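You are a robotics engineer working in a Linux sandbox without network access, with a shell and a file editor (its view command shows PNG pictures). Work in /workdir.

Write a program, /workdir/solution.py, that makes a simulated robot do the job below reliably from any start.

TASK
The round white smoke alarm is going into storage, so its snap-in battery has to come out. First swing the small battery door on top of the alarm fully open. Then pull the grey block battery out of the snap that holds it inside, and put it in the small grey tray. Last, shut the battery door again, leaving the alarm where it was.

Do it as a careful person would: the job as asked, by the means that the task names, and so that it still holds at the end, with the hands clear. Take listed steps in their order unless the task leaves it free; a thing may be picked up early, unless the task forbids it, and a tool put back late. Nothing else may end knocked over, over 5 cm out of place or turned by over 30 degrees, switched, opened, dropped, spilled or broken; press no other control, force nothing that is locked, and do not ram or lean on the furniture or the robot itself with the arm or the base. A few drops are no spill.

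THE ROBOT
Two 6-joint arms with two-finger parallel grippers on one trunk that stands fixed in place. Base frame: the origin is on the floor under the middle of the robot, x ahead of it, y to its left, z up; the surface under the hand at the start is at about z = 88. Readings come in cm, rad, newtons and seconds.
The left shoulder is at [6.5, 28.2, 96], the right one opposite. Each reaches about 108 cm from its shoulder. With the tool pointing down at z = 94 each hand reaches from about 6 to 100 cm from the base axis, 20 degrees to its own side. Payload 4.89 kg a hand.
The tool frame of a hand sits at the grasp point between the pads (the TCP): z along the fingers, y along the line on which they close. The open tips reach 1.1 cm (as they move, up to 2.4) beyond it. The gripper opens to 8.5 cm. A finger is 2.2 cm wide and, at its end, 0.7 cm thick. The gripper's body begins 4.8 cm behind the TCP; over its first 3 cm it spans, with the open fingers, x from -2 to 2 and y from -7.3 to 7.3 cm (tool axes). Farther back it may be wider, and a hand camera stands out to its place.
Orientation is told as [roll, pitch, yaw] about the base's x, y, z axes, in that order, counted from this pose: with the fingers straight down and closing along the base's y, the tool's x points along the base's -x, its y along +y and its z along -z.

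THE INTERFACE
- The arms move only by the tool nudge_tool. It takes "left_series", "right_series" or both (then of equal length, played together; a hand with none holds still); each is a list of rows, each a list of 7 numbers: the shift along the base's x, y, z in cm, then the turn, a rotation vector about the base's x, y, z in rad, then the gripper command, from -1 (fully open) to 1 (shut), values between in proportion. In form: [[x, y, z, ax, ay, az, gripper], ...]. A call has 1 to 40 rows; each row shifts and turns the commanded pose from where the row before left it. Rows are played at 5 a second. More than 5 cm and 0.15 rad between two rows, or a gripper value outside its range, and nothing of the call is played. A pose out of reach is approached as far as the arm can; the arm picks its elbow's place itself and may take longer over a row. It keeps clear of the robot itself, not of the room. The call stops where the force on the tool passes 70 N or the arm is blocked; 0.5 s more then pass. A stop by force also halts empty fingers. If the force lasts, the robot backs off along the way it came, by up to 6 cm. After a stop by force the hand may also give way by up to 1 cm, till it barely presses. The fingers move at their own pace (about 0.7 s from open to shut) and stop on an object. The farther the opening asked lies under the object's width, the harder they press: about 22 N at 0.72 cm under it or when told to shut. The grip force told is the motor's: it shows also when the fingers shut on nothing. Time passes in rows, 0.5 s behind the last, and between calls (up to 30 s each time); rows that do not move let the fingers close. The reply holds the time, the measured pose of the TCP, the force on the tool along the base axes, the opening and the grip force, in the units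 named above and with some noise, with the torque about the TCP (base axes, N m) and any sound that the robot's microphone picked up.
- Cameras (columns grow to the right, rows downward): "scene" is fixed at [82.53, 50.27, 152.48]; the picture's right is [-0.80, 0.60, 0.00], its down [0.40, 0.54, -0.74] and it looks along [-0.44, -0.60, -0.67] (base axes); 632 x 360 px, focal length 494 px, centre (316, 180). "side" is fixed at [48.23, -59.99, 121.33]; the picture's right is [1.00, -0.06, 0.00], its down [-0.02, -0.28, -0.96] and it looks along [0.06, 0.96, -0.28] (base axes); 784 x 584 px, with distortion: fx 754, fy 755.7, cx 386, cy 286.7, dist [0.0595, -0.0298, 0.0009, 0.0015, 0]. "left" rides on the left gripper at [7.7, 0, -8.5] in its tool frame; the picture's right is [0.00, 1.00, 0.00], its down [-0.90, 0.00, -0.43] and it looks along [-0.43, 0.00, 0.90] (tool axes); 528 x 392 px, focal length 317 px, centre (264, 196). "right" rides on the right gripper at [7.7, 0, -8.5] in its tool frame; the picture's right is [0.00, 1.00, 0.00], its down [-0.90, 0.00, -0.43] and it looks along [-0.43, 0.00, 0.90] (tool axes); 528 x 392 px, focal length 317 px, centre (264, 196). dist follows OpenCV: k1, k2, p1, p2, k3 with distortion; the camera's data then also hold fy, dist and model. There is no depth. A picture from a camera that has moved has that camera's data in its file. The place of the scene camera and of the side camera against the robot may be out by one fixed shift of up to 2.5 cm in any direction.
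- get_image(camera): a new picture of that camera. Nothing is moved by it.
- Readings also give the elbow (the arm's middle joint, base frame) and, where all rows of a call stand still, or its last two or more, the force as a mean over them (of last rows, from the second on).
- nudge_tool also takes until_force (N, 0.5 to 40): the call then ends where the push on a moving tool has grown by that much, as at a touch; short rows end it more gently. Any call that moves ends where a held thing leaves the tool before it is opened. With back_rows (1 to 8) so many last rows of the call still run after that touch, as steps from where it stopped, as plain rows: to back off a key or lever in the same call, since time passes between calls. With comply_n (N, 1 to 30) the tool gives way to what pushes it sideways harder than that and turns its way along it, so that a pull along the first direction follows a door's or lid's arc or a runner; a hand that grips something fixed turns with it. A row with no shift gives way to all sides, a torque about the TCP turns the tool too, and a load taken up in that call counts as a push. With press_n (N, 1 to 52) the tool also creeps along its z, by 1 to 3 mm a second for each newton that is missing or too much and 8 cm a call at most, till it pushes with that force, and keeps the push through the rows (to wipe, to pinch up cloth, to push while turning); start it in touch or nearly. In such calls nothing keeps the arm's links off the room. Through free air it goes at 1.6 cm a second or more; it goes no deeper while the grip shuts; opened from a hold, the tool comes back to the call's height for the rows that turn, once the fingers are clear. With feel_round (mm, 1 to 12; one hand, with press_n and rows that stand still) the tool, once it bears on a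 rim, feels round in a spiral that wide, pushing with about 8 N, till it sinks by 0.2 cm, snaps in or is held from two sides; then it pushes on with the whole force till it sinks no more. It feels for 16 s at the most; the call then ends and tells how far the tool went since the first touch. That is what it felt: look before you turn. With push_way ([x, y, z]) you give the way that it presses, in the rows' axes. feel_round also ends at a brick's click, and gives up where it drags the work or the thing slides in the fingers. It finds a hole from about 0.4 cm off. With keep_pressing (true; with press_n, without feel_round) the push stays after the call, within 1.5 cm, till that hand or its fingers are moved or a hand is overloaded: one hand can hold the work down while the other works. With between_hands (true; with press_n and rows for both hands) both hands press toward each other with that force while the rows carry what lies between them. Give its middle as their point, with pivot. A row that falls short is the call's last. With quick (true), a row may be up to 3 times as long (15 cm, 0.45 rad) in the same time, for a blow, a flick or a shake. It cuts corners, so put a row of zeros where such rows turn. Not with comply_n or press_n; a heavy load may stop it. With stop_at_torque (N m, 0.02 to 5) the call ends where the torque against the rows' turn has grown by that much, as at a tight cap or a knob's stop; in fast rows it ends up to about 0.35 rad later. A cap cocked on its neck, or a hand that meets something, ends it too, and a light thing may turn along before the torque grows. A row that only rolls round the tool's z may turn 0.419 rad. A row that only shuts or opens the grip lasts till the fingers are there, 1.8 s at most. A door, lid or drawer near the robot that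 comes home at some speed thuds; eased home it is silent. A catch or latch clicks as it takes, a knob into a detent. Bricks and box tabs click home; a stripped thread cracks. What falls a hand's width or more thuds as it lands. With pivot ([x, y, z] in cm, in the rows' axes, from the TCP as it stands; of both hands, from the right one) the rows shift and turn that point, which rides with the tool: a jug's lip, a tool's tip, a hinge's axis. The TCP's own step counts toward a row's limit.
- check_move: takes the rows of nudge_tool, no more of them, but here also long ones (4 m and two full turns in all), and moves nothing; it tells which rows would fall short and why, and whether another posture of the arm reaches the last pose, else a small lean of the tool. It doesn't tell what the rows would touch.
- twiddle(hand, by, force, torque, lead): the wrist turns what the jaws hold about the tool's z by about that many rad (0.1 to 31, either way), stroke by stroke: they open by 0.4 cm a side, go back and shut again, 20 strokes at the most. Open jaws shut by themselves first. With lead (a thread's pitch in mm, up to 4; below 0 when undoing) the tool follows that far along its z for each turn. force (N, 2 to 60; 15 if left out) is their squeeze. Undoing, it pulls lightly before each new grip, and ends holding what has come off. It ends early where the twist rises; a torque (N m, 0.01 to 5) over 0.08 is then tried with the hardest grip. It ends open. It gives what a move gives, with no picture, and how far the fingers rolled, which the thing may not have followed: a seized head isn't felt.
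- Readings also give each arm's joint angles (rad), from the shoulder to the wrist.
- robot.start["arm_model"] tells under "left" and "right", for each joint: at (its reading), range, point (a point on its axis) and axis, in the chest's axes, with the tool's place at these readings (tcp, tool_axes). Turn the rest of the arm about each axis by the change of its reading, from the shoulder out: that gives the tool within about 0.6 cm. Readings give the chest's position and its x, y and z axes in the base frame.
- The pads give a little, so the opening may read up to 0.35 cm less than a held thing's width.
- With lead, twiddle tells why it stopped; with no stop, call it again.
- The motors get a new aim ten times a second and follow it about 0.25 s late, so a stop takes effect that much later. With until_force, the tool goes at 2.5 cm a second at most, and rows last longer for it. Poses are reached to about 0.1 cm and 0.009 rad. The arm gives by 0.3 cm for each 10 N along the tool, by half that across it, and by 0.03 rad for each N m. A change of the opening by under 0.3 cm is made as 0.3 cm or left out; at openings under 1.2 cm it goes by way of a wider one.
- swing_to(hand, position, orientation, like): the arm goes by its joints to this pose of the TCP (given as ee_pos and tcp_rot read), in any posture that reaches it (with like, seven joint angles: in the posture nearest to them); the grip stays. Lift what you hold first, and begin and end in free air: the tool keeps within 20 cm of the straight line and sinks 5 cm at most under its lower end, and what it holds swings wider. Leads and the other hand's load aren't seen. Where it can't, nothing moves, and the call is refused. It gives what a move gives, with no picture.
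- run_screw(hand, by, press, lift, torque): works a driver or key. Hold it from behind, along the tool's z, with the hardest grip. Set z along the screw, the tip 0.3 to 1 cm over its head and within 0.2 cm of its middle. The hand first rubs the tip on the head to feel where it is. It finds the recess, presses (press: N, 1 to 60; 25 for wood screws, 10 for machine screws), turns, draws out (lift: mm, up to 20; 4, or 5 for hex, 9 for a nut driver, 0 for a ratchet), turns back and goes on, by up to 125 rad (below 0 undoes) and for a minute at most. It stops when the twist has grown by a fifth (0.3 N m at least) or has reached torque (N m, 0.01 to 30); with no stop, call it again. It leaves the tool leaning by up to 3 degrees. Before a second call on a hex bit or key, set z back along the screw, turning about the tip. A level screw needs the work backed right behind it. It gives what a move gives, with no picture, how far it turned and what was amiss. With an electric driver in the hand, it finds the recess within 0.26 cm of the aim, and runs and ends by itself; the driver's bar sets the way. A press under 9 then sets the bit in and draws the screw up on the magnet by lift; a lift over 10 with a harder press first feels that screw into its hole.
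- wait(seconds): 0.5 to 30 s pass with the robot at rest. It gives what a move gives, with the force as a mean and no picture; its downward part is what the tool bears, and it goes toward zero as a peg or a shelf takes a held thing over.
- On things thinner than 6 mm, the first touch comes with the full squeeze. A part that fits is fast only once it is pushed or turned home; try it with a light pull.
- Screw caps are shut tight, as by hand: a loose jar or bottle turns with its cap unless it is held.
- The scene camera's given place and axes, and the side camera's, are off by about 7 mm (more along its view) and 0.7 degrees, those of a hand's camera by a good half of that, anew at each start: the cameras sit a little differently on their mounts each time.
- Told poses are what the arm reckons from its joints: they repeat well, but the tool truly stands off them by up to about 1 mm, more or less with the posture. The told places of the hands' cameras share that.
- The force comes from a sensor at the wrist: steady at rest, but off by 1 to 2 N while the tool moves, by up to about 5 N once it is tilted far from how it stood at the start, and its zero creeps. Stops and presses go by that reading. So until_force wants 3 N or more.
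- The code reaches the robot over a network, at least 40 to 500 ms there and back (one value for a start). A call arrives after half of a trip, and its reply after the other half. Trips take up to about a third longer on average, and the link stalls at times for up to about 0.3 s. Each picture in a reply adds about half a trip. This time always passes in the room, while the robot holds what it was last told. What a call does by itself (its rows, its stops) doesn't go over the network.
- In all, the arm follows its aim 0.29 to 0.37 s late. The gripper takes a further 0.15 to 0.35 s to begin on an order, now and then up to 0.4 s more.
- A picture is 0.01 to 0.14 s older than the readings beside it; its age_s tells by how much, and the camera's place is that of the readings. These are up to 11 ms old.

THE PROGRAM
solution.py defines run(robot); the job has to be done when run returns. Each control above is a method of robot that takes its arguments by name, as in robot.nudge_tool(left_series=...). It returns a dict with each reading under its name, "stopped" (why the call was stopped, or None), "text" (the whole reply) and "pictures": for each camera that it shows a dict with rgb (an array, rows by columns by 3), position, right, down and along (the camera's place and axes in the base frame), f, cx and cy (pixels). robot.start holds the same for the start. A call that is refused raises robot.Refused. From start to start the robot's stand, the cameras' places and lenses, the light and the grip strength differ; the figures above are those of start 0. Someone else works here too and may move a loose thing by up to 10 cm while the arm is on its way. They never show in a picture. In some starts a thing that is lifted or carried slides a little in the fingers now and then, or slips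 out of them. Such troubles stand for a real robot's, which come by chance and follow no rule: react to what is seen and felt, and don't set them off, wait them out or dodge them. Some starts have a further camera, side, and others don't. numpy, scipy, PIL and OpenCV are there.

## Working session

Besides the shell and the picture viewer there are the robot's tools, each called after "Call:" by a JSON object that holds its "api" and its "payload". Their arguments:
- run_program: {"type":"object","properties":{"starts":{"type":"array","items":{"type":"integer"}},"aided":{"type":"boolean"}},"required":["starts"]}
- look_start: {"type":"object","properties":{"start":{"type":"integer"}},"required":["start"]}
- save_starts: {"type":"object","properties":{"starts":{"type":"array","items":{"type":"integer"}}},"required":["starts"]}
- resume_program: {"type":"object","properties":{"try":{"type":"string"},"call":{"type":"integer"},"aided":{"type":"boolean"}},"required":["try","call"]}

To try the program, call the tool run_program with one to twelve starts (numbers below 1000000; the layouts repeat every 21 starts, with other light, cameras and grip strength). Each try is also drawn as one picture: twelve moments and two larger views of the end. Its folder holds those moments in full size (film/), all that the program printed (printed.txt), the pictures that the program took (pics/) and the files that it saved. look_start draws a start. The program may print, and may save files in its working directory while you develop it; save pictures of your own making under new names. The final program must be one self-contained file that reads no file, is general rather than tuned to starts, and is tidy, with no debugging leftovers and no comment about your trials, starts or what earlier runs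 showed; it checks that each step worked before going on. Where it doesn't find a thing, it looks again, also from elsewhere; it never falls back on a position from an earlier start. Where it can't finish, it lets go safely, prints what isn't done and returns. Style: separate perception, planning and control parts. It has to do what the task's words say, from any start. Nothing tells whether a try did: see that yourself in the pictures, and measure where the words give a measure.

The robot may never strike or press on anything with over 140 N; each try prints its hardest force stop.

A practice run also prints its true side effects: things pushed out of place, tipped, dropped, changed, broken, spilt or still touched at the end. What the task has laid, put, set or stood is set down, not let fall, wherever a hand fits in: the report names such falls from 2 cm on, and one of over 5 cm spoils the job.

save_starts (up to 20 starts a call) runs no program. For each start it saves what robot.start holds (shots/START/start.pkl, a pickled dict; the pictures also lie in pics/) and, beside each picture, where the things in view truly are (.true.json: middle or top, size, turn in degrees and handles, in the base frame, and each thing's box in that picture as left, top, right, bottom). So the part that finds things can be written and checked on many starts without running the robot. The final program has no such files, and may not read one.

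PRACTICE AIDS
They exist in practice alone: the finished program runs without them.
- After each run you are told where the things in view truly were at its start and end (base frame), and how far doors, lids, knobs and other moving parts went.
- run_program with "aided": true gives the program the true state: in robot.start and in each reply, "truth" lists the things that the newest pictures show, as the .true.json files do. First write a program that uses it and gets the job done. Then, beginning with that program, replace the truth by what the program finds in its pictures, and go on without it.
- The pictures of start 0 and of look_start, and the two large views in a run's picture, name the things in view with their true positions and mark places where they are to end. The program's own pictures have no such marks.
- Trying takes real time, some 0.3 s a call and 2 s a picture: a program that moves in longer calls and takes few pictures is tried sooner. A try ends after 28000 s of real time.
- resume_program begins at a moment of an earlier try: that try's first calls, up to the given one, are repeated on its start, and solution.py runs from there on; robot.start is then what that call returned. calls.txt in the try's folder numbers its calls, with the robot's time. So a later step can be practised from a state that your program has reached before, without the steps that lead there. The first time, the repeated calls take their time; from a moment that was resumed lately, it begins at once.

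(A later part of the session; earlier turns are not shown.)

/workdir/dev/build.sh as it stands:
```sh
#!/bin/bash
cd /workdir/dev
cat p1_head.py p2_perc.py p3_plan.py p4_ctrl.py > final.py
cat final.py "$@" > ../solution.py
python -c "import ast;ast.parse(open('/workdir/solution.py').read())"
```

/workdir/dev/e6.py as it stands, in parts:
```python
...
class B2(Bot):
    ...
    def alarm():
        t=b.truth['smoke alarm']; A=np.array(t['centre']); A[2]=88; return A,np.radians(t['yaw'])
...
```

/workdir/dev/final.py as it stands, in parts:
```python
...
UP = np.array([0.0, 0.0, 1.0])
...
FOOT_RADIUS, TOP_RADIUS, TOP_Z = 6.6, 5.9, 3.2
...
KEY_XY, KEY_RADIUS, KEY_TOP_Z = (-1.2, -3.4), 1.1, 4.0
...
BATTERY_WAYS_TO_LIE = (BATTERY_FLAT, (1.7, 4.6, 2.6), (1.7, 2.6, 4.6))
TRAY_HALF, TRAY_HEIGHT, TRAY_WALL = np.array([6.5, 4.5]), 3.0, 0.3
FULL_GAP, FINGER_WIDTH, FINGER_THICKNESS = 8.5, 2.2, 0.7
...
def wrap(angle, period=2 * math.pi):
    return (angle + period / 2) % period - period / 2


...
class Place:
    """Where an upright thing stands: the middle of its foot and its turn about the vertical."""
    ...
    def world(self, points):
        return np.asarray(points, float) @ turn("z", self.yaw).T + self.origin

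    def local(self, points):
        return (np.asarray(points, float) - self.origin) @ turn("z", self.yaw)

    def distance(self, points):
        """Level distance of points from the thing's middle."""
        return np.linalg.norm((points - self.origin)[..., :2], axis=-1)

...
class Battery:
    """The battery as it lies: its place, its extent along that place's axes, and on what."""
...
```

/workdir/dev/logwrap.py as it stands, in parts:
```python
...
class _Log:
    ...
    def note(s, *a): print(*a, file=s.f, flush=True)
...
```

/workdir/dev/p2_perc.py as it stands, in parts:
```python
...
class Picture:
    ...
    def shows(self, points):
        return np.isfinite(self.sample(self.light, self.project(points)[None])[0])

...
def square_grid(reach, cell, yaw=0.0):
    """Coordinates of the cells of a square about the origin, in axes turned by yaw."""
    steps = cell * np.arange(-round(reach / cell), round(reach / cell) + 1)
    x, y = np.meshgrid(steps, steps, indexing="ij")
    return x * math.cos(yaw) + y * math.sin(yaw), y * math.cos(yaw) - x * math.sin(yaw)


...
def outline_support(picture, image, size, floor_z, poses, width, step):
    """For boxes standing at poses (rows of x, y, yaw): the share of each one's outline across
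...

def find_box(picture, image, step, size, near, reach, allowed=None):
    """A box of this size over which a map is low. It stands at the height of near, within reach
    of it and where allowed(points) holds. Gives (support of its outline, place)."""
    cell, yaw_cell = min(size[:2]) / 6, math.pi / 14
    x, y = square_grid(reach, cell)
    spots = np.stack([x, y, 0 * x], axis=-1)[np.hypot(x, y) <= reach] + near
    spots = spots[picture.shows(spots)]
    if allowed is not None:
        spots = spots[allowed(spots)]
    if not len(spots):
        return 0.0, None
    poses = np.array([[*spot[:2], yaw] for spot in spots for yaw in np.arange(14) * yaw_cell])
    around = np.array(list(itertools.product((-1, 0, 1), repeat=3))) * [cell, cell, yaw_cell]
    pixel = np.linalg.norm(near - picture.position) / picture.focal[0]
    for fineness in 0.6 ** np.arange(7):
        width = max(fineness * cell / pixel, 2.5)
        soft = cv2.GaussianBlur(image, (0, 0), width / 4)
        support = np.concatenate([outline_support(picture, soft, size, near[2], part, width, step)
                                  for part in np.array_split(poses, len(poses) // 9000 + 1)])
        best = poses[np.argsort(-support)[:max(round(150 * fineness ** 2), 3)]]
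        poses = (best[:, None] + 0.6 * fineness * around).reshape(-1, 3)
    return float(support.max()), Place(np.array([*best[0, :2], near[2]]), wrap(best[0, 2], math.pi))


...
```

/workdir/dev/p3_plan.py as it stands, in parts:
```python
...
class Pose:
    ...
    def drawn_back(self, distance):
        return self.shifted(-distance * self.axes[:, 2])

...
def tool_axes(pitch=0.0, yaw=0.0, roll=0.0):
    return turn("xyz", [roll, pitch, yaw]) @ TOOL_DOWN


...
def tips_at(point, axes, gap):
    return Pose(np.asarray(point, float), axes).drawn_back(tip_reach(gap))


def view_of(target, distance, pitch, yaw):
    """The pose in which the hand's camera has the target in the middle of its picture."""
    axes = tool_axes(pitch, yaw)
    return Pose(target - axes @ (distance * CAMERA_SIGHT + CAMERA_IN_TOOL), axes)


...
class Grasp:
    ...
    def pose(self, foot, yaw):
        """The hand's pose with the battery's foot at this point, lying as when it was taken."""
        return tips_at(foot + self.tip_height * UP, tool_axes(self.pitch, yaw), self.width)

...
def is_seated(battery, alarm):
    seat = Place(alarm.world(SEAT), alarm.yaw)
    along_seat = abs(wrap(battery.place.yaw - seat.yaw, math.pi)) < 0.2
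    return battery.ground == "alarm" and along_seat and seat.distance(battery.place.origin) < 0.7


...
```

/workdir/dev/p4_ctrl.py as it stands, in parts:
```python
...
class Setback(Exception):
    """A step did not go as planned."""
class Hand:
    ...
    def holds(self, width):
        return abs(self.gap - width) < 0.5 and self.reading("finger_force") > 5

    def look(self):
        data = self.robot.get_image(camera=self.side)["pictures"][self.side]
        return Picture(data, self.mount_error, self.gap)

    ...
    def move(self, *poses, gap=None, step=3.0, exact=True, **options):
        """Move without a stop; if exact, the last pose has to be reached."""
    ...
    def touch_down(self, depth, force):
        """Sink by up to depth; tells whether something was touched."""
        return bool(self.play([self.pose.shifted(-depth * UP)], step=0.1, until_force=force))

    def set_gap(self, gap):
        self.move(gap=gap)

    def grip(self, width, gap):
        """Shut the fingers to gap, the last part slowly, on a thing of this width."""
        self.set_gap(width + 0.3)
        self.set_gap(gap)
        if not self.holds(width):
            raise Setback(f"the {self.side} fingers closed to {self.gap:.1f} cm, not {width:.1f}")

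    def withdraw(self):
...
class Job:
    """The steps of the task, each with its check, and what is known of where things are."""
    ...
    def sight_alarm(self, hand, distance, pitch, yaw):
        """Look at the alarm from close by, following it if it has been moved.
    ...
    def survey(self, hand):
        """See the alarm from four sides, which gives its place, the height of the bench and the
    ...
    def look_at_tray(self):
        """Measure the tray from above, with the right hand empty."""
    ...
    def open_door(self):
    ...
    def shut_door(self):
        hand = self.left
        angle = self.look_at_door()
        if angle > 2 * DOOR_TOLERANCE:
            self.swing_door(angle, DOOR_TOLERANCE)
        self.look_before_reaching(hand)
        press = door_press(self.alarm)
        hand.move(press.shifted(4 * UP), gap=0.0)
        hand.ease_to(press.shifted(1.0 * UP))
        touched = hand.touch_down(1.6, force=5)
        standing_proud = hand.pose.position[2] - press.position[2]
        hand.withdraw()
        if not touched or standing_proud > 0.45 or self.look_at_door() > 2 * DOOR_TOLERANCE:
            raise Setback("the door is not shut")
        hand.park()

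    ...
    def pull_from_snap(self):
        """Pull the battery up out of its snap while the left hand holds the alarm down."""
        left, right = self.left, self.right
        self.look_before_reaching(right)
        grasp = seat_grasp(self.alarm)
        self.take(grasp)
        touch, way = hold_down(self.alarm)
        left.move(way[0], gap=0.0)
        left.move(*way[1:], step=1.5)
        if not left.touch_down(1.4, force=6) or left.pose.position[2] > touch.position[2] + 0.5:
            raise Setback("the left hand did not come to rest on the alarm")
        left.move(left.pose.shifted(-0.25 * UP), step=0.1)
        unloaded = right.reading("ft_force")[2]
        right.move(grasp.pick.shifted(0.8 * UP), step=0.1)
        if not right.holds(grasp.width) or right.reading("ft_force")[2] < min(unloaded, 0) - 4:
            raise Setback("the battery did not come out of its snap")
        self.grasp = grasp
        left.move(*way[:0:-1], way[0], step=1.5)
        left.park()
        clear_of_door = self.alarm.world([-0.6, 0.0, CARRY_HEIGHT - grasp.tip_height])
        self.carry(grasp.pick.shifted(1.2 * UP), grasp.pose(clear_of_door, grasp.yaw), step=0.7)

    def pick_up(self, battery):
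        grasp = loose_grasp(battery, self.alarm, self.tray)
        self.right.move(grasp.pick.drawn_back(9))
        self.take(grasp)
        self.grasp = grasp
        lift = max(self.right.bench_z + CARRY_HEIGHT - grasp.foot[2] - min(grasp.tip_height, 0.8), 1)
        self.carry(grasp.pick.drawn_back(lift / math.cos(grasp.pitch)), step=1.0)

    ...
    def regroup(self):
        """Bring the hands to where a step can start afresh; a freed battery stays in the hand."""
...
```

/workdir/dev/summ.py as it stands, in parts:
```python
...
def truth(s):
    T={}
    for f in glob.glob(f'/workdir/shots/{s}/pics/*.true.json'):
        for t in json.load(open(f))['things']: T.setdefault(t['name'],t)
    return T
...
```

View /workdir/dev/g.png

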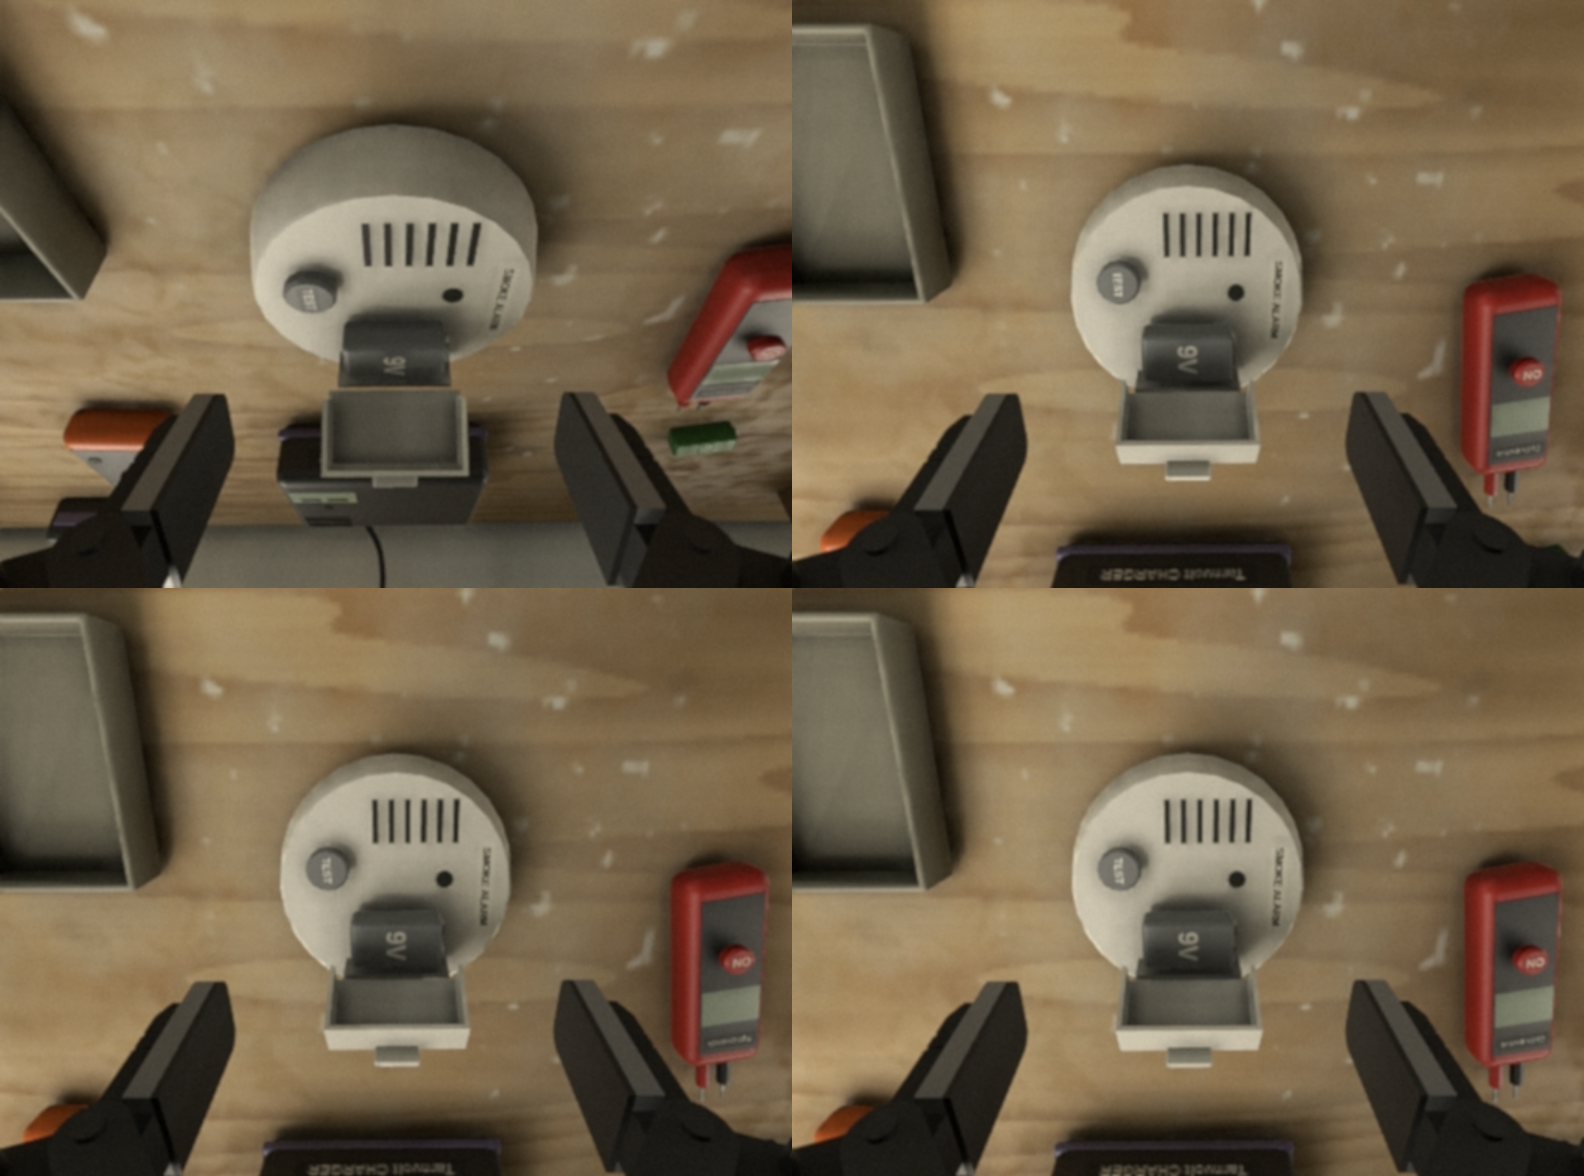

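```bash
cd /workdir/dev && cp p2_perc.py p2_old.py && cp p4_ctrl.py p4_old.py && cp p3_plan.py p3_old.py && python - <<'E'
s=open('p2_perc.py').read()
i=s.index('def find_box(')
s=s[:i]+'''def find_box(views, step, size, near, reach, allowed=None):
    """A box of this size over which the maps in views (pairs of a picture and a map) are low.
    It stands at the height of near, within reach of it and where allowed(points) holds.
    Gives (support of its outline, place)."""
    cell, yaw_cell = min(size[:2]) / 6, math.pi / 14
    x, y = square_grid(reach, cell)
    spots = np.stack([x, y, 0 * x], axis=-1)[np.hypot(x, y) <= reach] + near
    spots = spots[np.any([picture.shows(spots) for picture, _ in views], axis=0)]
    if allowed is not None:
        spots = spots[allowed(spots)]
    if not len(spots):
        return 0.0, None
    poses = np.array([[*spot[:2], yaw] for spot in spots for yaw in np.arange(14) * yaw_cell])
    around = np.array(list(itertools.product((-1, 0, 1), repeat=3))) * [cell, cell, yaw_cell]

    def support_in(picture, image, fineness):
        pixel = np.linalg.norm(near - picture.position) / picture.focal[0]
        width = max(fineness * cell / pixel, 2.5)
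        soft = cv2.GaussianBlur(image, (0, 0), width / 4)
        return np.concatenate([outline_support(picture, soft, size, near[2], part, width, step)
                               for part in np.array_split(poses, len(poses) // 9000 + 1)])

    for fineness in 0.6 ** np.arange(7):
        support = np.mean([support_in(*view, fineness) for view in views], axis=0)
        best = poses[np.argsort(-support)[:max(round(150 * fineness ** 2), 3)]]
        poses = (best[:, None] + 0.6 * fineness * around).reshape(-1, 3)
    return float(support.max()), Place(np.array([*best[0, :2], near[2]]), wrap(best[0, 2], math.pi))


def spot_tray(picture, near, reach):
    """The tray, by its rim, within reach of a point on the bench: (support, place)."""
    under_rim = (TRAY_HEIGHT - TRAY_WALL) * UP
    support, rim = find_box([(picture, picture.warmth)], 0.08, (*2 * TRAY_HALF, TRAY_WALL),
                            near + under_rim, reach)
    return support, rim and Place(rim.origin - under_rim, rim.yaw)


def spot_battery(pictures, alarm, tray, near, reach):
    """The battery in the tray, on the alarm or on the bench near a point: (support, battery)."""
    def beyond_tray(points):
        return (np.abs(tray.local(points)[:, :2]) - TRAY_HALF).max(axis=1)

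    def on_alarm(points):
        off_key = np.linalg.norm(alarm.local(points)[:, :2] - KEY_XY, axis=1) > KEY_RADIUS + 0.4
        return (alarm.distance(points) < TOP_RADIUS) & off_key

    def on_bench(points):
        return (alarm.distance(points) > FOOT_RADIUS + 0.5) & (beyond_tray(points) > 0.5)

    grounds = (("tray", TRAY_WALL, 0.0, 0.06, lambda points: beyond_tray(points) < -0.8),
               ("alarm", TOP_Z, 0.4, 0.1, on_alarm),
               ("bench", 0.0, 0.0, 0.15, on_bench))
    best = (0.0, None)
    for ground, height, light_share, step, allowed in grounds:
        views = [(picture, picture.warmth + light_share * picture.light) for picture in pictures]
        middle = np.array([*near[:2], alarm.origin[2] + height])
        for size in BATTERY_WAYS_TO_LIE:
            support, place = find_box(views, step, size, middle, reach, allowed)
            if support > best[0]:
                best = (support, Battery(place, size, ground))
    return best


'''
open('p2_perc.py','w').write(s)

s=open('p4_ctrl.py').read()
s=s.replace('''        self.set_gap(width + 0.3)
        self.set_gap(gap)
        if not self.holds(width):
            raise Setback(f"the {self.side} fingers closed to {self.gap:.1f} cm, not {width:.1f}")
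''','''        opened = self.gap_asked
        self.set_gap(width + 0.3)
        self.set_gap(gap)
        if not self.holds(width):
            felt = self.gap
            self.set_gap(opened)
            raise Setback(f"the {self.side} fingers closed to {felt:.1f} cm, not {width:.1f}")
''')
s=s.replace("left.touch_down(1.4, force=6) or left.pose.position[2] > touch.position[2] + 0.5","left.touch_down(2.2, force=6) or left.pose.position[2] > touch.position[2] + 0.5")
s=s.replace("hand.touch_down(1.6, force=5)","hand.touch_down(2.2, force=5)")
open('p4_ctrl.py','w').write(s)
E
cat > d2.py <<'E'
# data collection: drop the battery at chosen points, take views, pick it up again with the truth's help
_SPOTS = {0: [('A',[2.1,0,4.8],0,-0.45),('A',[1.0,0,5.3],0,-0.45),('A',[-0.6,0,5.9],0,-0.45),('A',[-1.5,-2.0,5.9],0.2,-0.3),('A',[-2.5,-5.0,5.9],0.5,-0.1),('A',[-3.2,-7,5.9],0.7,0.0),('A',[-4,-10,5.9],0.8,0.1),('T',[0,5.3,5.9],1.57,0.45),('T',[0,4.0,5.9],1.57,0.0)],
          1: [('A',[1.6,0,5.2],0,-0.45),('A',[0.2,0,5.7],0,-0.45),('A',[-1.0,-1.0,5.9],0.1,-0.4),('A',[-1.8,-3.4,5.9],0.4,-0.2),('A',[-2.8,-6.0,5.9],0.6,-0.1),('A',[-3.6,-8.3,5.9],0.9,0.1),('T',[0,6.2,5.9],1.57,0.45),('T',[0,4.6,5.9],1.57,-0.2),('T',[0,2.0,5.9],1.57,-0.45)]}
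def _collect(job, log):
    out = []
    R = job.right
    spots = _SPOTS[int(log.start['left_ee_pos'][0] * 100) % 2]
    job.regroup(); job.open_door(); job.survey(R); job.look_at_tray(); job.pull_from_snap()
    try:
      for frame, off, yaw, pitch in spots:
        base = job.alarm if frame == 'A' else job.tray
        R.move(tips_at(base.world(off), tool_axes(pitch, yaw), job.grasp.width), step=2, exact=False)
        R.set_gap(job.grasp.width + 1.2)
        R.move(R.pose.drawn_back(6.0), exact=False)
        job.grasp = None
        log.note('DROPPED', frame, off)
        job.look_at_tray(); job.sight_alarm(R, 24, 0.1, 0.0)
        T = log.truth['old nine volt battery']; c = np.array([*T['centre'][:2], R.bench_z])
        rec = dict(alarm=(job.alarm.origin, job.alarm.yaw), tray=(job.tray.origin, job.tray.yaw), mount=R.mount_error, truth=dict(log.truth), far=[], close=[], lost=base.world(off))
        pics = []
        for key, tgt, dist in (('far', np.array([*base.world(off)[:2], R.bench_z]), 30), ('close', np.array(T['centre']) - 0.85 * UP, 23)):
            for y in (0.0, 1.1, -1.1):
                R.move(view_of(tgt, dist, 0.1, y), gap=FULL_GAP, exact=False)
                p = R.look(); rec[key].append(log.pics[-1]['pic'])
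                if key == 'close': pics.append(p)
        out.append(rec)
        s, b = spot_battery(pics, job.alarm, job.tray, c, 0.6)
        log.note('TRUE', T)
        for k in range(2):
            try:
                if b is None: raise Setback('none')
                if is_seated(b, job.alarm): job.pull_from_snap()
                else: job.pick_up(b)
                break
            except Setback as e:
                print(frame, off, e); job.grasp = None; job.regroup()
                T = log.truth['old nine volt battery']; c = np.array([*T['centre'][:2], R.bench_z]); pics = []
                for y in (0.0, 1.1, -1.1):
                    R.move(view_of(c, 25, 0.1, y), gap=FULL_GAP, exact=False); pics.append(R.look())
                s, b = spot_battery(pics, job.alarm, job.tray, c, 0.6)
        if job.grasp is None: break
    finally:
        _pk.dump(out, open('drops.pkl', 'wb'))
def _run(log): _collect(Job(log), log)
E
./build.sh logwrap.py d2.py
```

```text
(no output)
```

Call:
{"api": "run_program", "payload": {"starts": [13,14,15,16], "aided": true}}

```text
start 13: the program ran to its end; ended at 276 s after 144 calls; force stops 0; side effects: none; picture: runs/014_start13/film.png
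truly, at the start (base frame, cm): smoke alarm battery door middle [74.9, 7.0, 92.8], turned to -0.0 degrees (shut 0.0, open 120.0); smoke alarm middle [73.0, 7.0, 90.5], turned 0.0 degrees; screw tray middle [67.0, -11.0, 89.5], turned 0.0 degrees; vise handle middle [43.5, 52.0, 97.9], turned to 0.0 degrees (shut 0.0, open 2970.0); vise jaw middle [54.5, 52.0, 97.0], slid to 0.0 (shut 0.0, open 6.6); cross head screwdriver middle [73.0, -38.0, 89.4], turned 3.0 degrees; voltage tester power key middle [77.5, 25.7, 91.1], slid to -0.0 (shut 0.0, open 0.4); voltage tester middle [80.7, 26.3, 89.3], turned -80.0 degrees; smoke alarm test key middle [71.8, 3.6, 91.6], slid to -0.0 (shut 0.0, open 0.4); cordless driver middle [86.9, -32.8, 101.7], turned 170.0 degrees; laser measure clear key middle [78.3, 39.7, 91.3], slid to -0.0 (shut 0.0, open 0.4); laser measure measure key middle [80.6, 39.2, 91.3], slid to -0.0 (shut 0.0, open 0.4); laser measure middle [82.0, 39.0, 89.4], turned -100.0 degrees; battery pack middle [87.0, -32.0, 90.3], turned 170.0 degrees; pack a release key middle [86.1, -37.4, 90.7], slid to -0.0 (shut 0.0, open 0.4)
truly, at the end (base frame, cm): smoke alarm battery door middle [78.2, 7.2, 95.5], turned to 120.0 degrees (shut 0.0, open 120.0); smoke alarm middle [73.2, 7.0, 90.5], turned 1.0 degrees; old nine volt battery middle [72.8, 7.0, 92.4], turned 4.0 degrees; screw tray middle [67.0, -11.0, 89.5], turned 0.0 degrees; smoke alarm test key middle [72.1, 3.6, 91.6], slid to -0.0 (shut 0.0, open 0.4); voltage tester power key middle [77.5, 25.7, 91.1], slid to -0.0 (shut 0.0, open 0.4); voltage tester middle [80.7, 26.3, 89.3], turned -80.0 degrees; battery charger middle [99.0, 6.0, 90.5], turned -90.0 degrees; vise handle middle [43.5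, 52.0, 97.9], turned to 0.0 degrees (shut 0.0, open 2970.0); vise jaw middle [54.5, 52.0, 97.0], slid to 0.0 (shut 0.0, open 6.6); laser measure clear key middle [78.3, 39.7, 91.3], slid to -0.0 (shut 0.0, open 0.4); laser measure measure key middle [80.6, 39.2, 91.3], slid to -0.0 (shut 0.0, open 0.4); laser measure middle [82.0, 39.0, 89.4], turned -100.0 degrees; new nine volt battery middle [95.0, 32.0, 88.8], turned 20.0 degrees; stud finder middle [97.0, -14.0, 89.5], turned -95.0 degrees
truly, parts that move: smoke alarm battery door turns from 0 (shut) to 120 (open) degrees: -0 at the start, -0 to 120 on the way, 120 at the end; vise handle turns from 0 (shut) to 2970 (open) degrees: 0 at the start, 0 to 0 on the way, 0 at the end; vise jaw slides from 0 (shut) to 66 (open) mm: 0 at the start, 0 to 0 on the way, 0 at the end; voltage tester power key slides from 0 (shut) to 4 (open) mm: -0 at the start, -0 to -0 on the way, -0 at the end; smoke alarm test key slides from 0 (shut) to 4 (open) mm: -0 at the start, -0 to -0 on the way, -0 at the end; laser measure clear key slides from 0 (shut) to 4 (open) mm: -0 at the start, -0 to -0 on the way, -0 at the end; laser measure measure key slides from 0 (shut) to 4 (open) mm: -0 at the start, -0 to -0 on the way, -0 at the end; pack a release key slides from 0 (shut) to 4 (open) mm: -0 at the start, -0 to -0 on the way, -0 at the end
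A [0.2, 0, 5.7] the right hand fell short of its aim
A [0.2, 0, 5.7] the right hand fell short of its aim

start 14: the program ran to its end; ended at 241 s after 116 calls; force stops 0; side effects: none; picture: runs/014_start14/film.png
truly, at the start (base frame, cm): smoke alarm battery door middle [69.9, 7.0, 92.8], turned to -0.0 degrees (shut 0.0, open 120.0); smoke alarm middle [68.0, 7.0, 90.5], turned 0.0 degrees; old nine volt battery middle [70.4, 7.0, 92.1], turned 0.0 degrees; screw tray middle [62.0, -11.0, 89.5], turned 0.0 degrees; voltage tester power key middle [72.5, 25.7, 91.1], slid to -0.0 (shut 0.0, open 0.4); smoke alarm test key middle [66.8, 3.6, 91.6], slid to -0.0 (shut 0.0, open 0.4); vise jaw middle [49.5, 52.0, 97.0], slid to 0.0 (shut 0.0, open 6.6); voltage tester middle [75.7, 26.3, 89.3], turned -80.0 degrees; vise handle middle [38.5, 52.0, 97.9], turned to 0.0 degrees (shut 0.0, open 2970.0); laser measure clear key middle [73.3, 39.7, 91.3], slid to -0.0 (shut 0.0, open 0.4); laser measure measure key middle [75.6, 39.2, 91.3], slid to -0.0 (shut 0.0, open 0.4); laser measure middle [77.0, 39.0, 89.4], turned -100.0 degrees; driver clutch middle [81.5, -35.0, 111.9], turned to 120.0 degrees (shut 0.0, open 120.0); driver direction switch middle [81.8, -30.7, 104.9], slid to 0.0 (shut 0.0, open 0.8); cross head screwdriver middle [68.0, -38.0, 89.4], turned 3.0 degrees; cordless driver middle [81.9, -32.8, 101.7], turned 170.0 degrees
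truly, at the end (base frame, cm): smoke alarm battery door middle [73.4, 7.1, 95.5], turned to 114.7 degrees (shut 0.0, open 120.0); smoke alarm middle [68.6, 7.0, 90.5], turned 1.0 degrees; old nine volt battery middle [70.5, 7.1, 92.0], turned -1.0 degrees; screw tray middle [62.0, -11.0, 89.5], turned 0.0 degrees; smoke alarm test key middle [67.5, 3.6, 91.6], slid to -0.0 (shut 0.0, open 0.4); voltage tester power key middle [72.5, 25.7, 91.1], slid to -0.0 (shut 0.0, open 0.4); voltage tester middle [75.7, 26.3, 89.3], turned -80.0 degrees; battery charger middle [94.0, 6.0, 90.5], turned -90.0 degrees; vise jaw middle [49.5, 52.0, 97.0], slid to 0.0 (shut 0.0, open 6.6); vise handle middle [38.5, 52.0, 97.9], turned to 0.0 degrees (shut 0.0, open 2970.0); laser measure measure key middle [75.6, 39.2, 91.3], slid to -0.0 (shut 0.0, open 0.4); laser measure clear key middle [73.3, 39.7, 91.3], slid to -0.0 (shut 0.0, open 0.4); new nine volt battery middle [90.0, 32.0, 88.8], turned 20.0 degrees; laser measure middle [77.0, 39.0, 89.4], turned -100.0 degrees; stud finder middle [92.0, -14.0, 89.5], turned -95.0 degrees; driver direction switch middle [81.8, -30.7, 104.9], slid to 0.0 (shut 0.0, open 0.8)
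truly, parts that move: smoke alarm battery door turns from 0 (shut) to 120 (open) degrees: -0 at the start, -0 to 120 on the way, 114.7 at the end; voltage tester power key slides from 0 (shut) to 4 (open) mm: -0 at the start, -0 to -0 on the way, -0 at the end; smoke alarm test key slides from 0 (shut) to 4 (open) mm: -0 at the start, -0 to -0 on the way, -0 at the end; vise jaw slides from 0 (shut) to 66 (open) mm: 0 at the start, 0 to 0 on the way, 0 at the end; vise handle turns from 0 (shut) to 2970 (open) degrees: 0 at the start, 0 to 0 on the way, 0 at the end; laser measure clear key slides from 0 (shut) to 4 (open) mm: -0 at the start, -0 to -0 on the way, -0 at the end; laser measure measure key slides from 0 (shut) to 4 (open) mm: -0 at the start, -0 to -0 on the way, -0 at the end; driver clutch turns from 0 (shut) to 120 (open) degrees: 120 at the start, 120 to 120 on the way, 120 at the end
A [1.6, 0, 5.2] the right hand was stopped: stopped in row 10 (right hand): the force on the tool changed by as much as was asked; the commanded pose now lies on the row's line, as far along as the tool got
A [1.6, 0, 5.2] the right hand was stopped: stopped in row 12 (right hand): the force on the tool changed by as much as was asked; the commanded pose now lies on the row's line, as far along as the tool got

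start 15: the program crashed; ended at 140 s after 67 calls; force stops 0; side effects: old cell is still touched; picture: runs/014_start15/film.png
truly, at the start (base frame, cm): smoke alarm battery door middle [74.9, 7.0, 92.8], turned to -0.0 degrees (shut 0.0, open 120.0); smoke alarm middle [73.0, 7.0, 90.5], turned 0.0 degrees; screw tray middle [67.0, -11.0, 89.5], turned 0.0 degrees; vise handle middle [43.5, 52.0, 97.9], turned to 0.0 degrees (shut 0.0, open 2970.0); smoke alarm test key middle [71.8, 3.6, 91.6], slid to -0.0 (shut 0.0, open 0.4); vise jaw middle [54.5, 52.0, 97.0], slid to 0.0 (shut 0.0, open 6.6); cross head screwdriver middle [73.0, -38.0, 89.4], turned 3.0 degrees; driver direction switch middle [86.8, -30.7, 104.9], slid to 0.0 (shut 0.0, open 0.8); driver clutch middle [86.5, -35.0, 111.9], turned to 120.0 degrees (shut 0.0, open 120.0); cordless driver middle [86.9, -32.8, 101.7], turned 170.0 degrees; driver trigger middle [86.8, -33.2, 103.1], slid to -0.0 (shut 0.0, open 0.8); voltage tester power key middle [77.5, 25.7, 91.1], slid to -0.0 (shut 0.0, open 0.4); driver chuck middle [85.0, -43.1, 107.9], turned to 0.0 degrees (shut 0.0, open 360.0); laser measure clear key middle [78.3, 39.7, 91.3], slid to -0.0 (shut 0.0, open 0.4); battery pack middle [87.0, -32.0, 90.3], turned 170.0 degrees; voltage tester middle [80.7, 26.3, 89.3], turned -80.0 degrees
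truly, at the end (base frame, cm): smoke alarm battery door middle [78.1, 7.1, 95.5], turned to 119.8 degrees (shut 0.0, open 120.0); smoke alarm middle [73.1, 7.1, 90.6], turned 0.0 degrees; old nine volt battery middle [75.5, 7.1, 92.1], turned 0.0 degrees; screw tray middle [67.0, -11.0, 89.5], turned 0.0 degrees; smoke alarm test key middle [71.9, 3.7, 91.6], slid to -0.0 (shut 0.0, open 0.4); voltage tester power key middle [77.5, 25.7, 91.1], slid to -0.0 (shut 0.0, open 0.4); voltage tester middle [80.7, 26.3, 89.3], turned -80.0 degrees; battery charger middle [99.0, 6.0, 90.5], turned -90.0 degrees; laser measure measure key middle [80.6, 39.2, 91.3], slid to -0.0 (shut 0.0, open 0.4); laser measure middle [82.0, 39.0, 89.4], turned -100.0 degrees; stud finder power key middle [95.2, -13.8, 91.5], slid to -0.0 (shut 0.0, open 0.4); new nine volt battery middle [95.0, 32.0, 88.8], turned 20.0 degrees; stud finder middle [97.0, -14.0, 89.5], turned -95.0 degrees; cross head screwdriver middle [73.0, -38.0, 89.4], turned 3.0 degrees; charger cord middle [115.2, 4.9, 93.3]; battery pack middle [87.0, -32.0, 90.3], turned 170.0 degrees
truly, parts that move: smoke alarm battery door turns from 0 (shut) to 120 (open) degrees: -0 at the start, -0 to 120 on the way, 119.8 at the end; vise handle turns from 0 (shut) to 2970 (open) degrees: 0 at the start, 0 to 0 on the way, 0 at the end; smoke alarm test key slides from 0 (shut) to 4 (open) mm: -0 at the start, -0 to -0 on the way, -0 at the end; vise jaw slides from 0 (shut) to 66 (open) mm: 0 at the start, 0 to 0 on the way, 0 at the end; driver direction switch slides from 0 (shut) to 8 (open) mm: 0 at the start, 0 to 0 on the way, 0 at the end; driver clutch turns from 0 (shut) to 120 (open) degrees: 120 at the start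, 120 to 120 on the way, 120 at the end; driver trigger slides from 0 (shut) to 8 (open) mm: -0 at the start, -0 to -0 on the way, -0 at the end; voltage tester power key slides from 0 (shut) to 4 (open) mm: -0 at the start, -0 to -0 on the way, -0 at the end
Traceback (most recent call last):
  File "solution.py", line 995, in run
    try: _run(log)
         ~~~~^^^^^
  File "solution.py", line 1040, in _run
    def _run(log): _collect(Job(log), log)
                   ~~~~~~~~^^^^^^^^^^^^^^^
  File "solution.py", line 1004, in _collect
    job.regroup(); job.open_door(); job.survey(R); job.look_at_tray(); job.pull_from_snap()
                                                                       ~~~~~~~~~~~~~~~~~~^^
  File "solution.py", line 841, in pull_from_snap
    raise Setback("the left hand did not come to rest on the alarm")
<run_path>.Setback: the left hand did not come to rest on the alarm

start 16: the program ran to its end; ended at 245 s after 116 calls; force stops 0; side effects: none; picture: runs/014_start16/film.png
truly, at the start (base frame, cm): smoke alarm battery door middle [69.9, 7.0, 92.8], turned to -0.0 degrees (shut 0.0, open 120.0); smoke alarm middle [68.0, 7.0, 90.5], turned 0.0 degrees; screw tray middle [62.0, -11.0, 89.5], turned 0.0 degrees; cordless driver middle [81.9, -32.8, 101.7], turned 170.0 degrees; driver trigger middle [81.8, -33.2, 103.1], slid to -0.0 (shut 0.0, open 0.8); cross head screwdriver middle [68.0, -38.0, 89.4], turned 3.0 degrees; voltage tester power key middle [72.5, 25.7, 91.1], slid to -0.0 (shut 0.0, open 0.4); vise jaw middle [49.5, 52.0, 97.0], slid to 0.0 (shut 0.0, open 6.6); voltage tester middle [75.7, 26.3, 89.3], turned -80.0 degrees; vise handle middle [38.5, 52.0, 97.9], turned to 0.0 degrees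 (shut 0.0, open 2970.0); smoke alarm test key middle [66.8, 3.6, 91.6], slid to -0.0 (shut 0.0, open 0.4); laser measure clear key middle [73.3, 39.7, 91.3], slid to -0.0 (shut 0.0, open 0.4); laser measure measure key middle [75.6, 39.2, 91.3], slid to -0.0 (shut 0.0, open 0.4); battery pack middle [82.0, -32.0, 90.3], turned 170.0 degrees; laser measure middle [77.0, 39.0, 89.4], turned -100.0 degrees; stud finder power key middle [90.2, -13.8, 91.5], slid to -0.0 (shut 0.0, open 0.4)
truly, at the end (base frame, cm): smoke alarm battery door middle [72.8, 7.0, 95.5], turned to 120.0 degrees (shut 0.0, open 120.0); smoke alarm middle [67.9, 7.0, 90.5], turned 0.0 degrees; old nine volt battery middle [70.0, 6.8, 92.0], turned 0.0 degrees; screw tray middle [62.0, -11.0, 89.5], turned 0.0 degrees; smoke alarm test key middle [66.7, 3.6, 91.6], slid to -0.0 (shut 0.0, open 0.4); voltage tester power key middle [72.5, 25.7, 91.1], slid to -0.0 (shut 0.0, open 0.4); voltage tester middle [75.7, 26.3, 89.3], turned -80.0 degrees; battery charger middle [94.0, 6.0, 90.5], turned -90.0 degrees; vise jaw middle [49.5, 52.0, 97.0], slid to 0.0 (shut 0.0, open 6.6); vise handle middle [38.5, 52.0, 97.9], turned to 0.0 degrees (shut 0.0, open 2970.0); stud finder power key middle [90.2, -13.8, 91.5], slid to -0.0 (shut 0.0, open 0.4); laser measure measure key middle [75.6, 39.2, 91.3], slid to -0.0 (shut 0.0, open 0.4); laser measure clear key middle [73.3, 39.7, 91.3], slid to -0.0 (shut 0.0, open 0.4); stud finder middle [92.0, -14.0, 89.5], turned -95.0 degrees; laser measure middle [77.0, 39.0, 89.4], turned -100.0 degrees; new nine volt battery middle [90.0, 32.0, 88.8], turned 20.0 degrees
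truly, parts that move: smoke alarm battery door turns from 0 (shut) to 120 (open) degrees: -0 at the start, -0 to 120 on the way, 120 at the end; driver trigger slides from 0 (shut) to 8 (open) mm: -0 at the start, -0 to -0 on the way, -0 at the end; voltage tester power key slides from 0 (shut) to 4 (open) mm: -0 at the start, -0 to -0 on the way, -0 at the end; vise jaw slides from 0 (shut) to 66 (open) mm: 0 at the start, 0 to 0 on the way, 0 at the end; vise handle turns from 0 (shut) to 2970 (open) degrees: 0 at the start, 0 to 0 on the way, 0 at the end; smoke alarm test key slides from 0 (shut) to 4 (open) mm: -0 at the start, -0 to -0 on the way, -0 at the end; laser measure clear key slides from 0 (shut) to 4 (open) mm: -0 at the start, -0 to -0 on the way, -0 at the end; laser measure measure key slides from 0 (shut) to 4 (open) mm: -0 at the start, -0 to -0 on the way, -0 at the end
A [1.6, 0, 5.2] the right hand was stopped: stopped in row 10 (right hand): the force on the tool changed by as much as was asked; the commanded pose now lies on the row's line, as far along as the tool got
A [1.6, 0, 5.2] the right hand was stopped: stopped in row 12 (right hand): the force on the tool changed by as much as was asked; the commanded pose now lies on the row's line, as far along as the tool got
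```

```bash
cd /workdir && tail -12 runs/014_start15/log.txt | cut -c1-330; echo; for s in 13 14 16; do grep -A3 "r=\[-0.9[56]" runs/014_start$s/log.txt | sed -n 1,5p | cut -c1-210; echo; done; grep "combine" runs/014_start1?/log.txt
```

```text
    spot_tray 0.98 P([ 67.   -10.97  88.15],0.1)
59 t=122.5 right p=[68.27, 7.2, 99.64] r=[0.005, -0.45, -0.009] F=[1.1, -0.3, 0.5] gap=8.51 gf=0.0 door=119.7 A=[73.1, 7.1, 90.5] -1.0 0 B=[75.5, 7.1, 92.1] -1.0 0  
60 PIC right
    spot_alarm 0.81 P([73.16  7.13 88.15],0.0)
    fit_alarm P([73.14  7.13 88.14],-0.4)
61 t=125.2 right p=[72.09, 7.11, 98.54] r=[-0.002, -0.457, -0.007] F=[0.6, -0.6, 0.5] gap=6.24 gf=0.1 door=119.7 A=[73.1, 7.1, 90.5] -1.0 0 B=[75.5, 7.1, 92.1] -1.0 0  
62 t=128.4 right p=[74.32, 7.12, 94.04] r=[0.005, -0.45, -0.008] F=[0.4, -0.1, -0.2] gap=6.24 gf=0.1 door=119.7 A=[73.1, 7.1, 90.5] -1.0 0 B=[75.5, 7.1, 92.1] -1.0 0  
63 t=130.0 right p=[74.32, 7.12, 94.04] r=[-0.002, -0.444, -0.005] F=[0.1, -0.2, -0.1] gap=4.93 gf=0.1 door=119.7 A=[73.1, 7.1, 90.5] -1.0 0 B=[75.5, 7.1, 92.1] -1.0 0  
64 t=132.2 right p=[74.32, 7.12, 94.07] r=[-0.002, -0.445, -0.006] F=[0.2, -0.1, -0.2] gap=4.61 gf=43.5 door=119.7 A=[73.1, 7.2, 90.5] 0.0 0 B=[75.5, 7.2, 92.1] 0.0 0  
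65 t=135.7 left p=[72.04, 23.08, 101.36] r=[-0.956, -0.003, -0.009] F=[-2.2, -1.7, -1.9] gap=0.0 gf=25.0 door=119.8 A=[73.1, 7.2, 90.5] 0.0 0 B=[75.5, 7.2, 92.1] 0.0 0  
66 t=138.7 left p=[71.96, 13.05, 94.16] r=[-0.965, 0.005, -0.004] F=[-1.1, -0.2, -0.6] gap=0.0 gf=25.2 door=119.8 A=[73.1, 7.1, 90.5] 0.0 0 B=[75.5, 7.1, 92.1] 0.0 0  
67 t=140.0 left p=[71.98, 13.02, 94.07] r=[-0.967, 0.004, -0.005] F=[-1.6, -0.6, -2.4] gap=0.0 gf=25.9 door=119.8 A=[73.1, 7.1, 90.6] 0.0 0 B=[75.5, 7.1, 92.1] 0.0 0  stopped in row 3 (left hand): the force on the tool changed by as much as was asked (hand on the other arm); the commanded pose now lies on the row's line, as far 

65 t=126.8 left p=[71.72, 22.83, 101.29] r=[-0.956, 0.002, 0.026] F=[-0.8, 2.8, -1.3] gap=0.0 gf=25.1 door=120.0 A=[73.2, 7.0, 90.5] 1.0 0 B=[75.6, 7.1, 92.1] 1.0 0  
66 t=129.7 left p=[71.89, 12.79, 94.12] r=[-0.963, -0.004, 0.016] F=[-0.4, 3.0, -0.6] gap=0.0 gf=24.6 door=120.0 A=[73.2, 7.0, 90.5] 1.0 0 B=[75.6, 7.1, 92.1] 1.0 0  
67 t=133.2 left p=[71.92, 12.79, 93.07] r=[-0.961, -0.004, 0.015] F=[0.2, 2.0, 0.0] gap=0.0 gf=24.8 door=120.0 A=[73.2, 7.0, 90.5] 1.0 0 B=[75.6, 7.1, 92.1] 1.0 0  stopped in row 15 (left hand): the force on th
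68 t=134.9 left p=[71.92, 12.79, 93.06] r=[-0.964, -0.004, 0.015] F=[-0.8, 1.8, 4.4] gap=0.0 gf=24.6 door=120.0 A=[73.2, 7.0, 90.5] 1.0 0 B=[75.6, 7.1, 92.1] 1.0 0  
69 t=137.6 right p=[74.34, 6.94, 94.95] r=[0.002, -0.447, 0.021] F=[0.2, -2.3, -1.3] gap=4.61 gf=30.5 door=120.0 A=[73.2, 7.0, 90.5] 1.0 0 B=[75.6, 7.0, 92.9] 1.0 0 ['heard: pop'] 

65 t=131.3 left p=[66.86, 22.93, 101.28] r=[-0.953, 0.002, 0.009] F=[1.7, 1.8, -0.4] gap=0.0 gf=29.9 door=119.6 A=[68.2, 7.0, 90.5] 0.0 0 B=[70.6, 7.0, 92.1] 0.0 0  
66 t=134.3 left p=[66.92, 12.94, 94.15] r=[-0.964, 0.0, 0.007] F=[1.8, 1.9, -0.4] gap=0.0 gf=29.9 door=119.7 A=[68.2, 7.0, 90.5] 0.0 0 B=[70.6, 7.0, 92.1] 0.0 0  
67 t=138.1 left p=[66.94, 12.93, 93.09] r=[-0.964, 0.0, 0.007] F=[1.8, 1.3, 0.2] gap=0.0 gf=29.7 door=119.7 A=[68.2, 7.0, 90.5] 0.0 0 B=[70.6, 7.0, 92.1] 0.0 0  stopped in row 15 (left hand): the force on the t
68 t=139.8 left p=[66.93, 12.93, 93.09] r=[-0.967, -0.002, 0.007] F=[0.9, 1.2, 4.6] gap=0.0 gf=29.6 door=119.7 A=[68.2, 7.0, 90.5] 0.0 0 B=[70.6, 7.0, 92.1] 0.0 0  
69 t=142.6 right p=[69.27, 6.99, 94.88] r=[-0.002, -0.452, 0.007] F=[-0.9, -0.2, -0.5] gap=4.61 gf=36.0 door=119.7 A=[68.2, 7.0, 90.5] 0.0 0 B=[70.5, 7.0, 92.9] 0.0 0 ['heard: pop'] 

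65 t=134.1 left p=[66.8, 22.86, 101.27] r=[-0.958, 0.002, -0.005] F=[-1.1, 0.3, -1.1] gap=0.0 gf=21.7 door=119.9 A=[67.9, 7.0, 90.5] 0.0 0 B=[70.3, 7.0, 92.1] 0.0 0  
66 t=137.1 left p=[66.66, 12.82, 94.21] r=[-0.958, 0.002, -0.005] F=[-1.2, 1.2, -1.5] gap=0.0 gf=22.9 door=120.0 A=[67.9, 7.0, 90.5] 0.0 0 B=[70.3, 7.0, 92.1] 0.0 0  
67 t=140.8 left p=[66.66, 12.8, 93.08] r=[-0.958, 0.002, -0.005] F=[-1.0, 0.0, -0.2] gap=0.0 gf=22.5 door=120.0 A=[67.9, 7.0, 90.5] 0.0 0 B=[70.3, 7.0, 92.1] 0.0 0  stopped in row 15 (left hand): the force on t
68 t=142.6 left p=[66.66, 12.81, 93.07] r=[-0.96, 0.0, -0.005] F=[-2.0, 0.1, 4.4] gap=0.0 gf=22.7 door=120.0 A=[67.9, 7.0, 90.5] 0.0 0 B=[70.3, 7.0, 92.1] 0.0 0  
69 t=145.2 right p=[68.98, 6.94, 94.91] r=[0.005, -0.454, -0.003] F=[-0.3, -0.4, 0.4] gap=4.6 gf=29.8 door=120.0 A=[67.9, 7.0, 90.5] 0.0 0 B=[70.2, 7.0, 92.8] 0.0 0 ['heard: pop'] 

runs/014_start13/log.txt:    combine_views P([73.03  7.03 87.96],-0.0) [-0.31  0.19 -0.11] 0.06
runs/014_start13/log.txt:    combine_views P([73.21  6.98 88.18],1.3) [-0.14  0.2   0.66] 0.04
runs/014_start14/log.txt:    combine_views P([67.95  7.   87.95],0.1) [0.2  0.44 0.05] 0.08
runs/014_start14/log.txt:    combine_views P([68.15  7.   88.13],0.2) [-0.21 -0.01 -0.71] 0.1
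runs/014_start15/log.txt:    combine_views P([73.02  7.05 87.86],-0.5) [0.01 0.12 0.3 ] 0.06
runs/014_start15/log.txt:    combine_views P([73.16  7.13 88.15],-0.4) [ 0.05 -0.47 -0.49] 0.04
runs/014_start16/log.txt:    combine_views P([68.01  6.97 88.03],-0.0) [-0.01  0.03  0.29] 0.06
runs/014_start16/log.txt:    combine_views P([67.9   6.97 88.16],-0.2) [-0.04 -0.22 -0.49] 0.04
```

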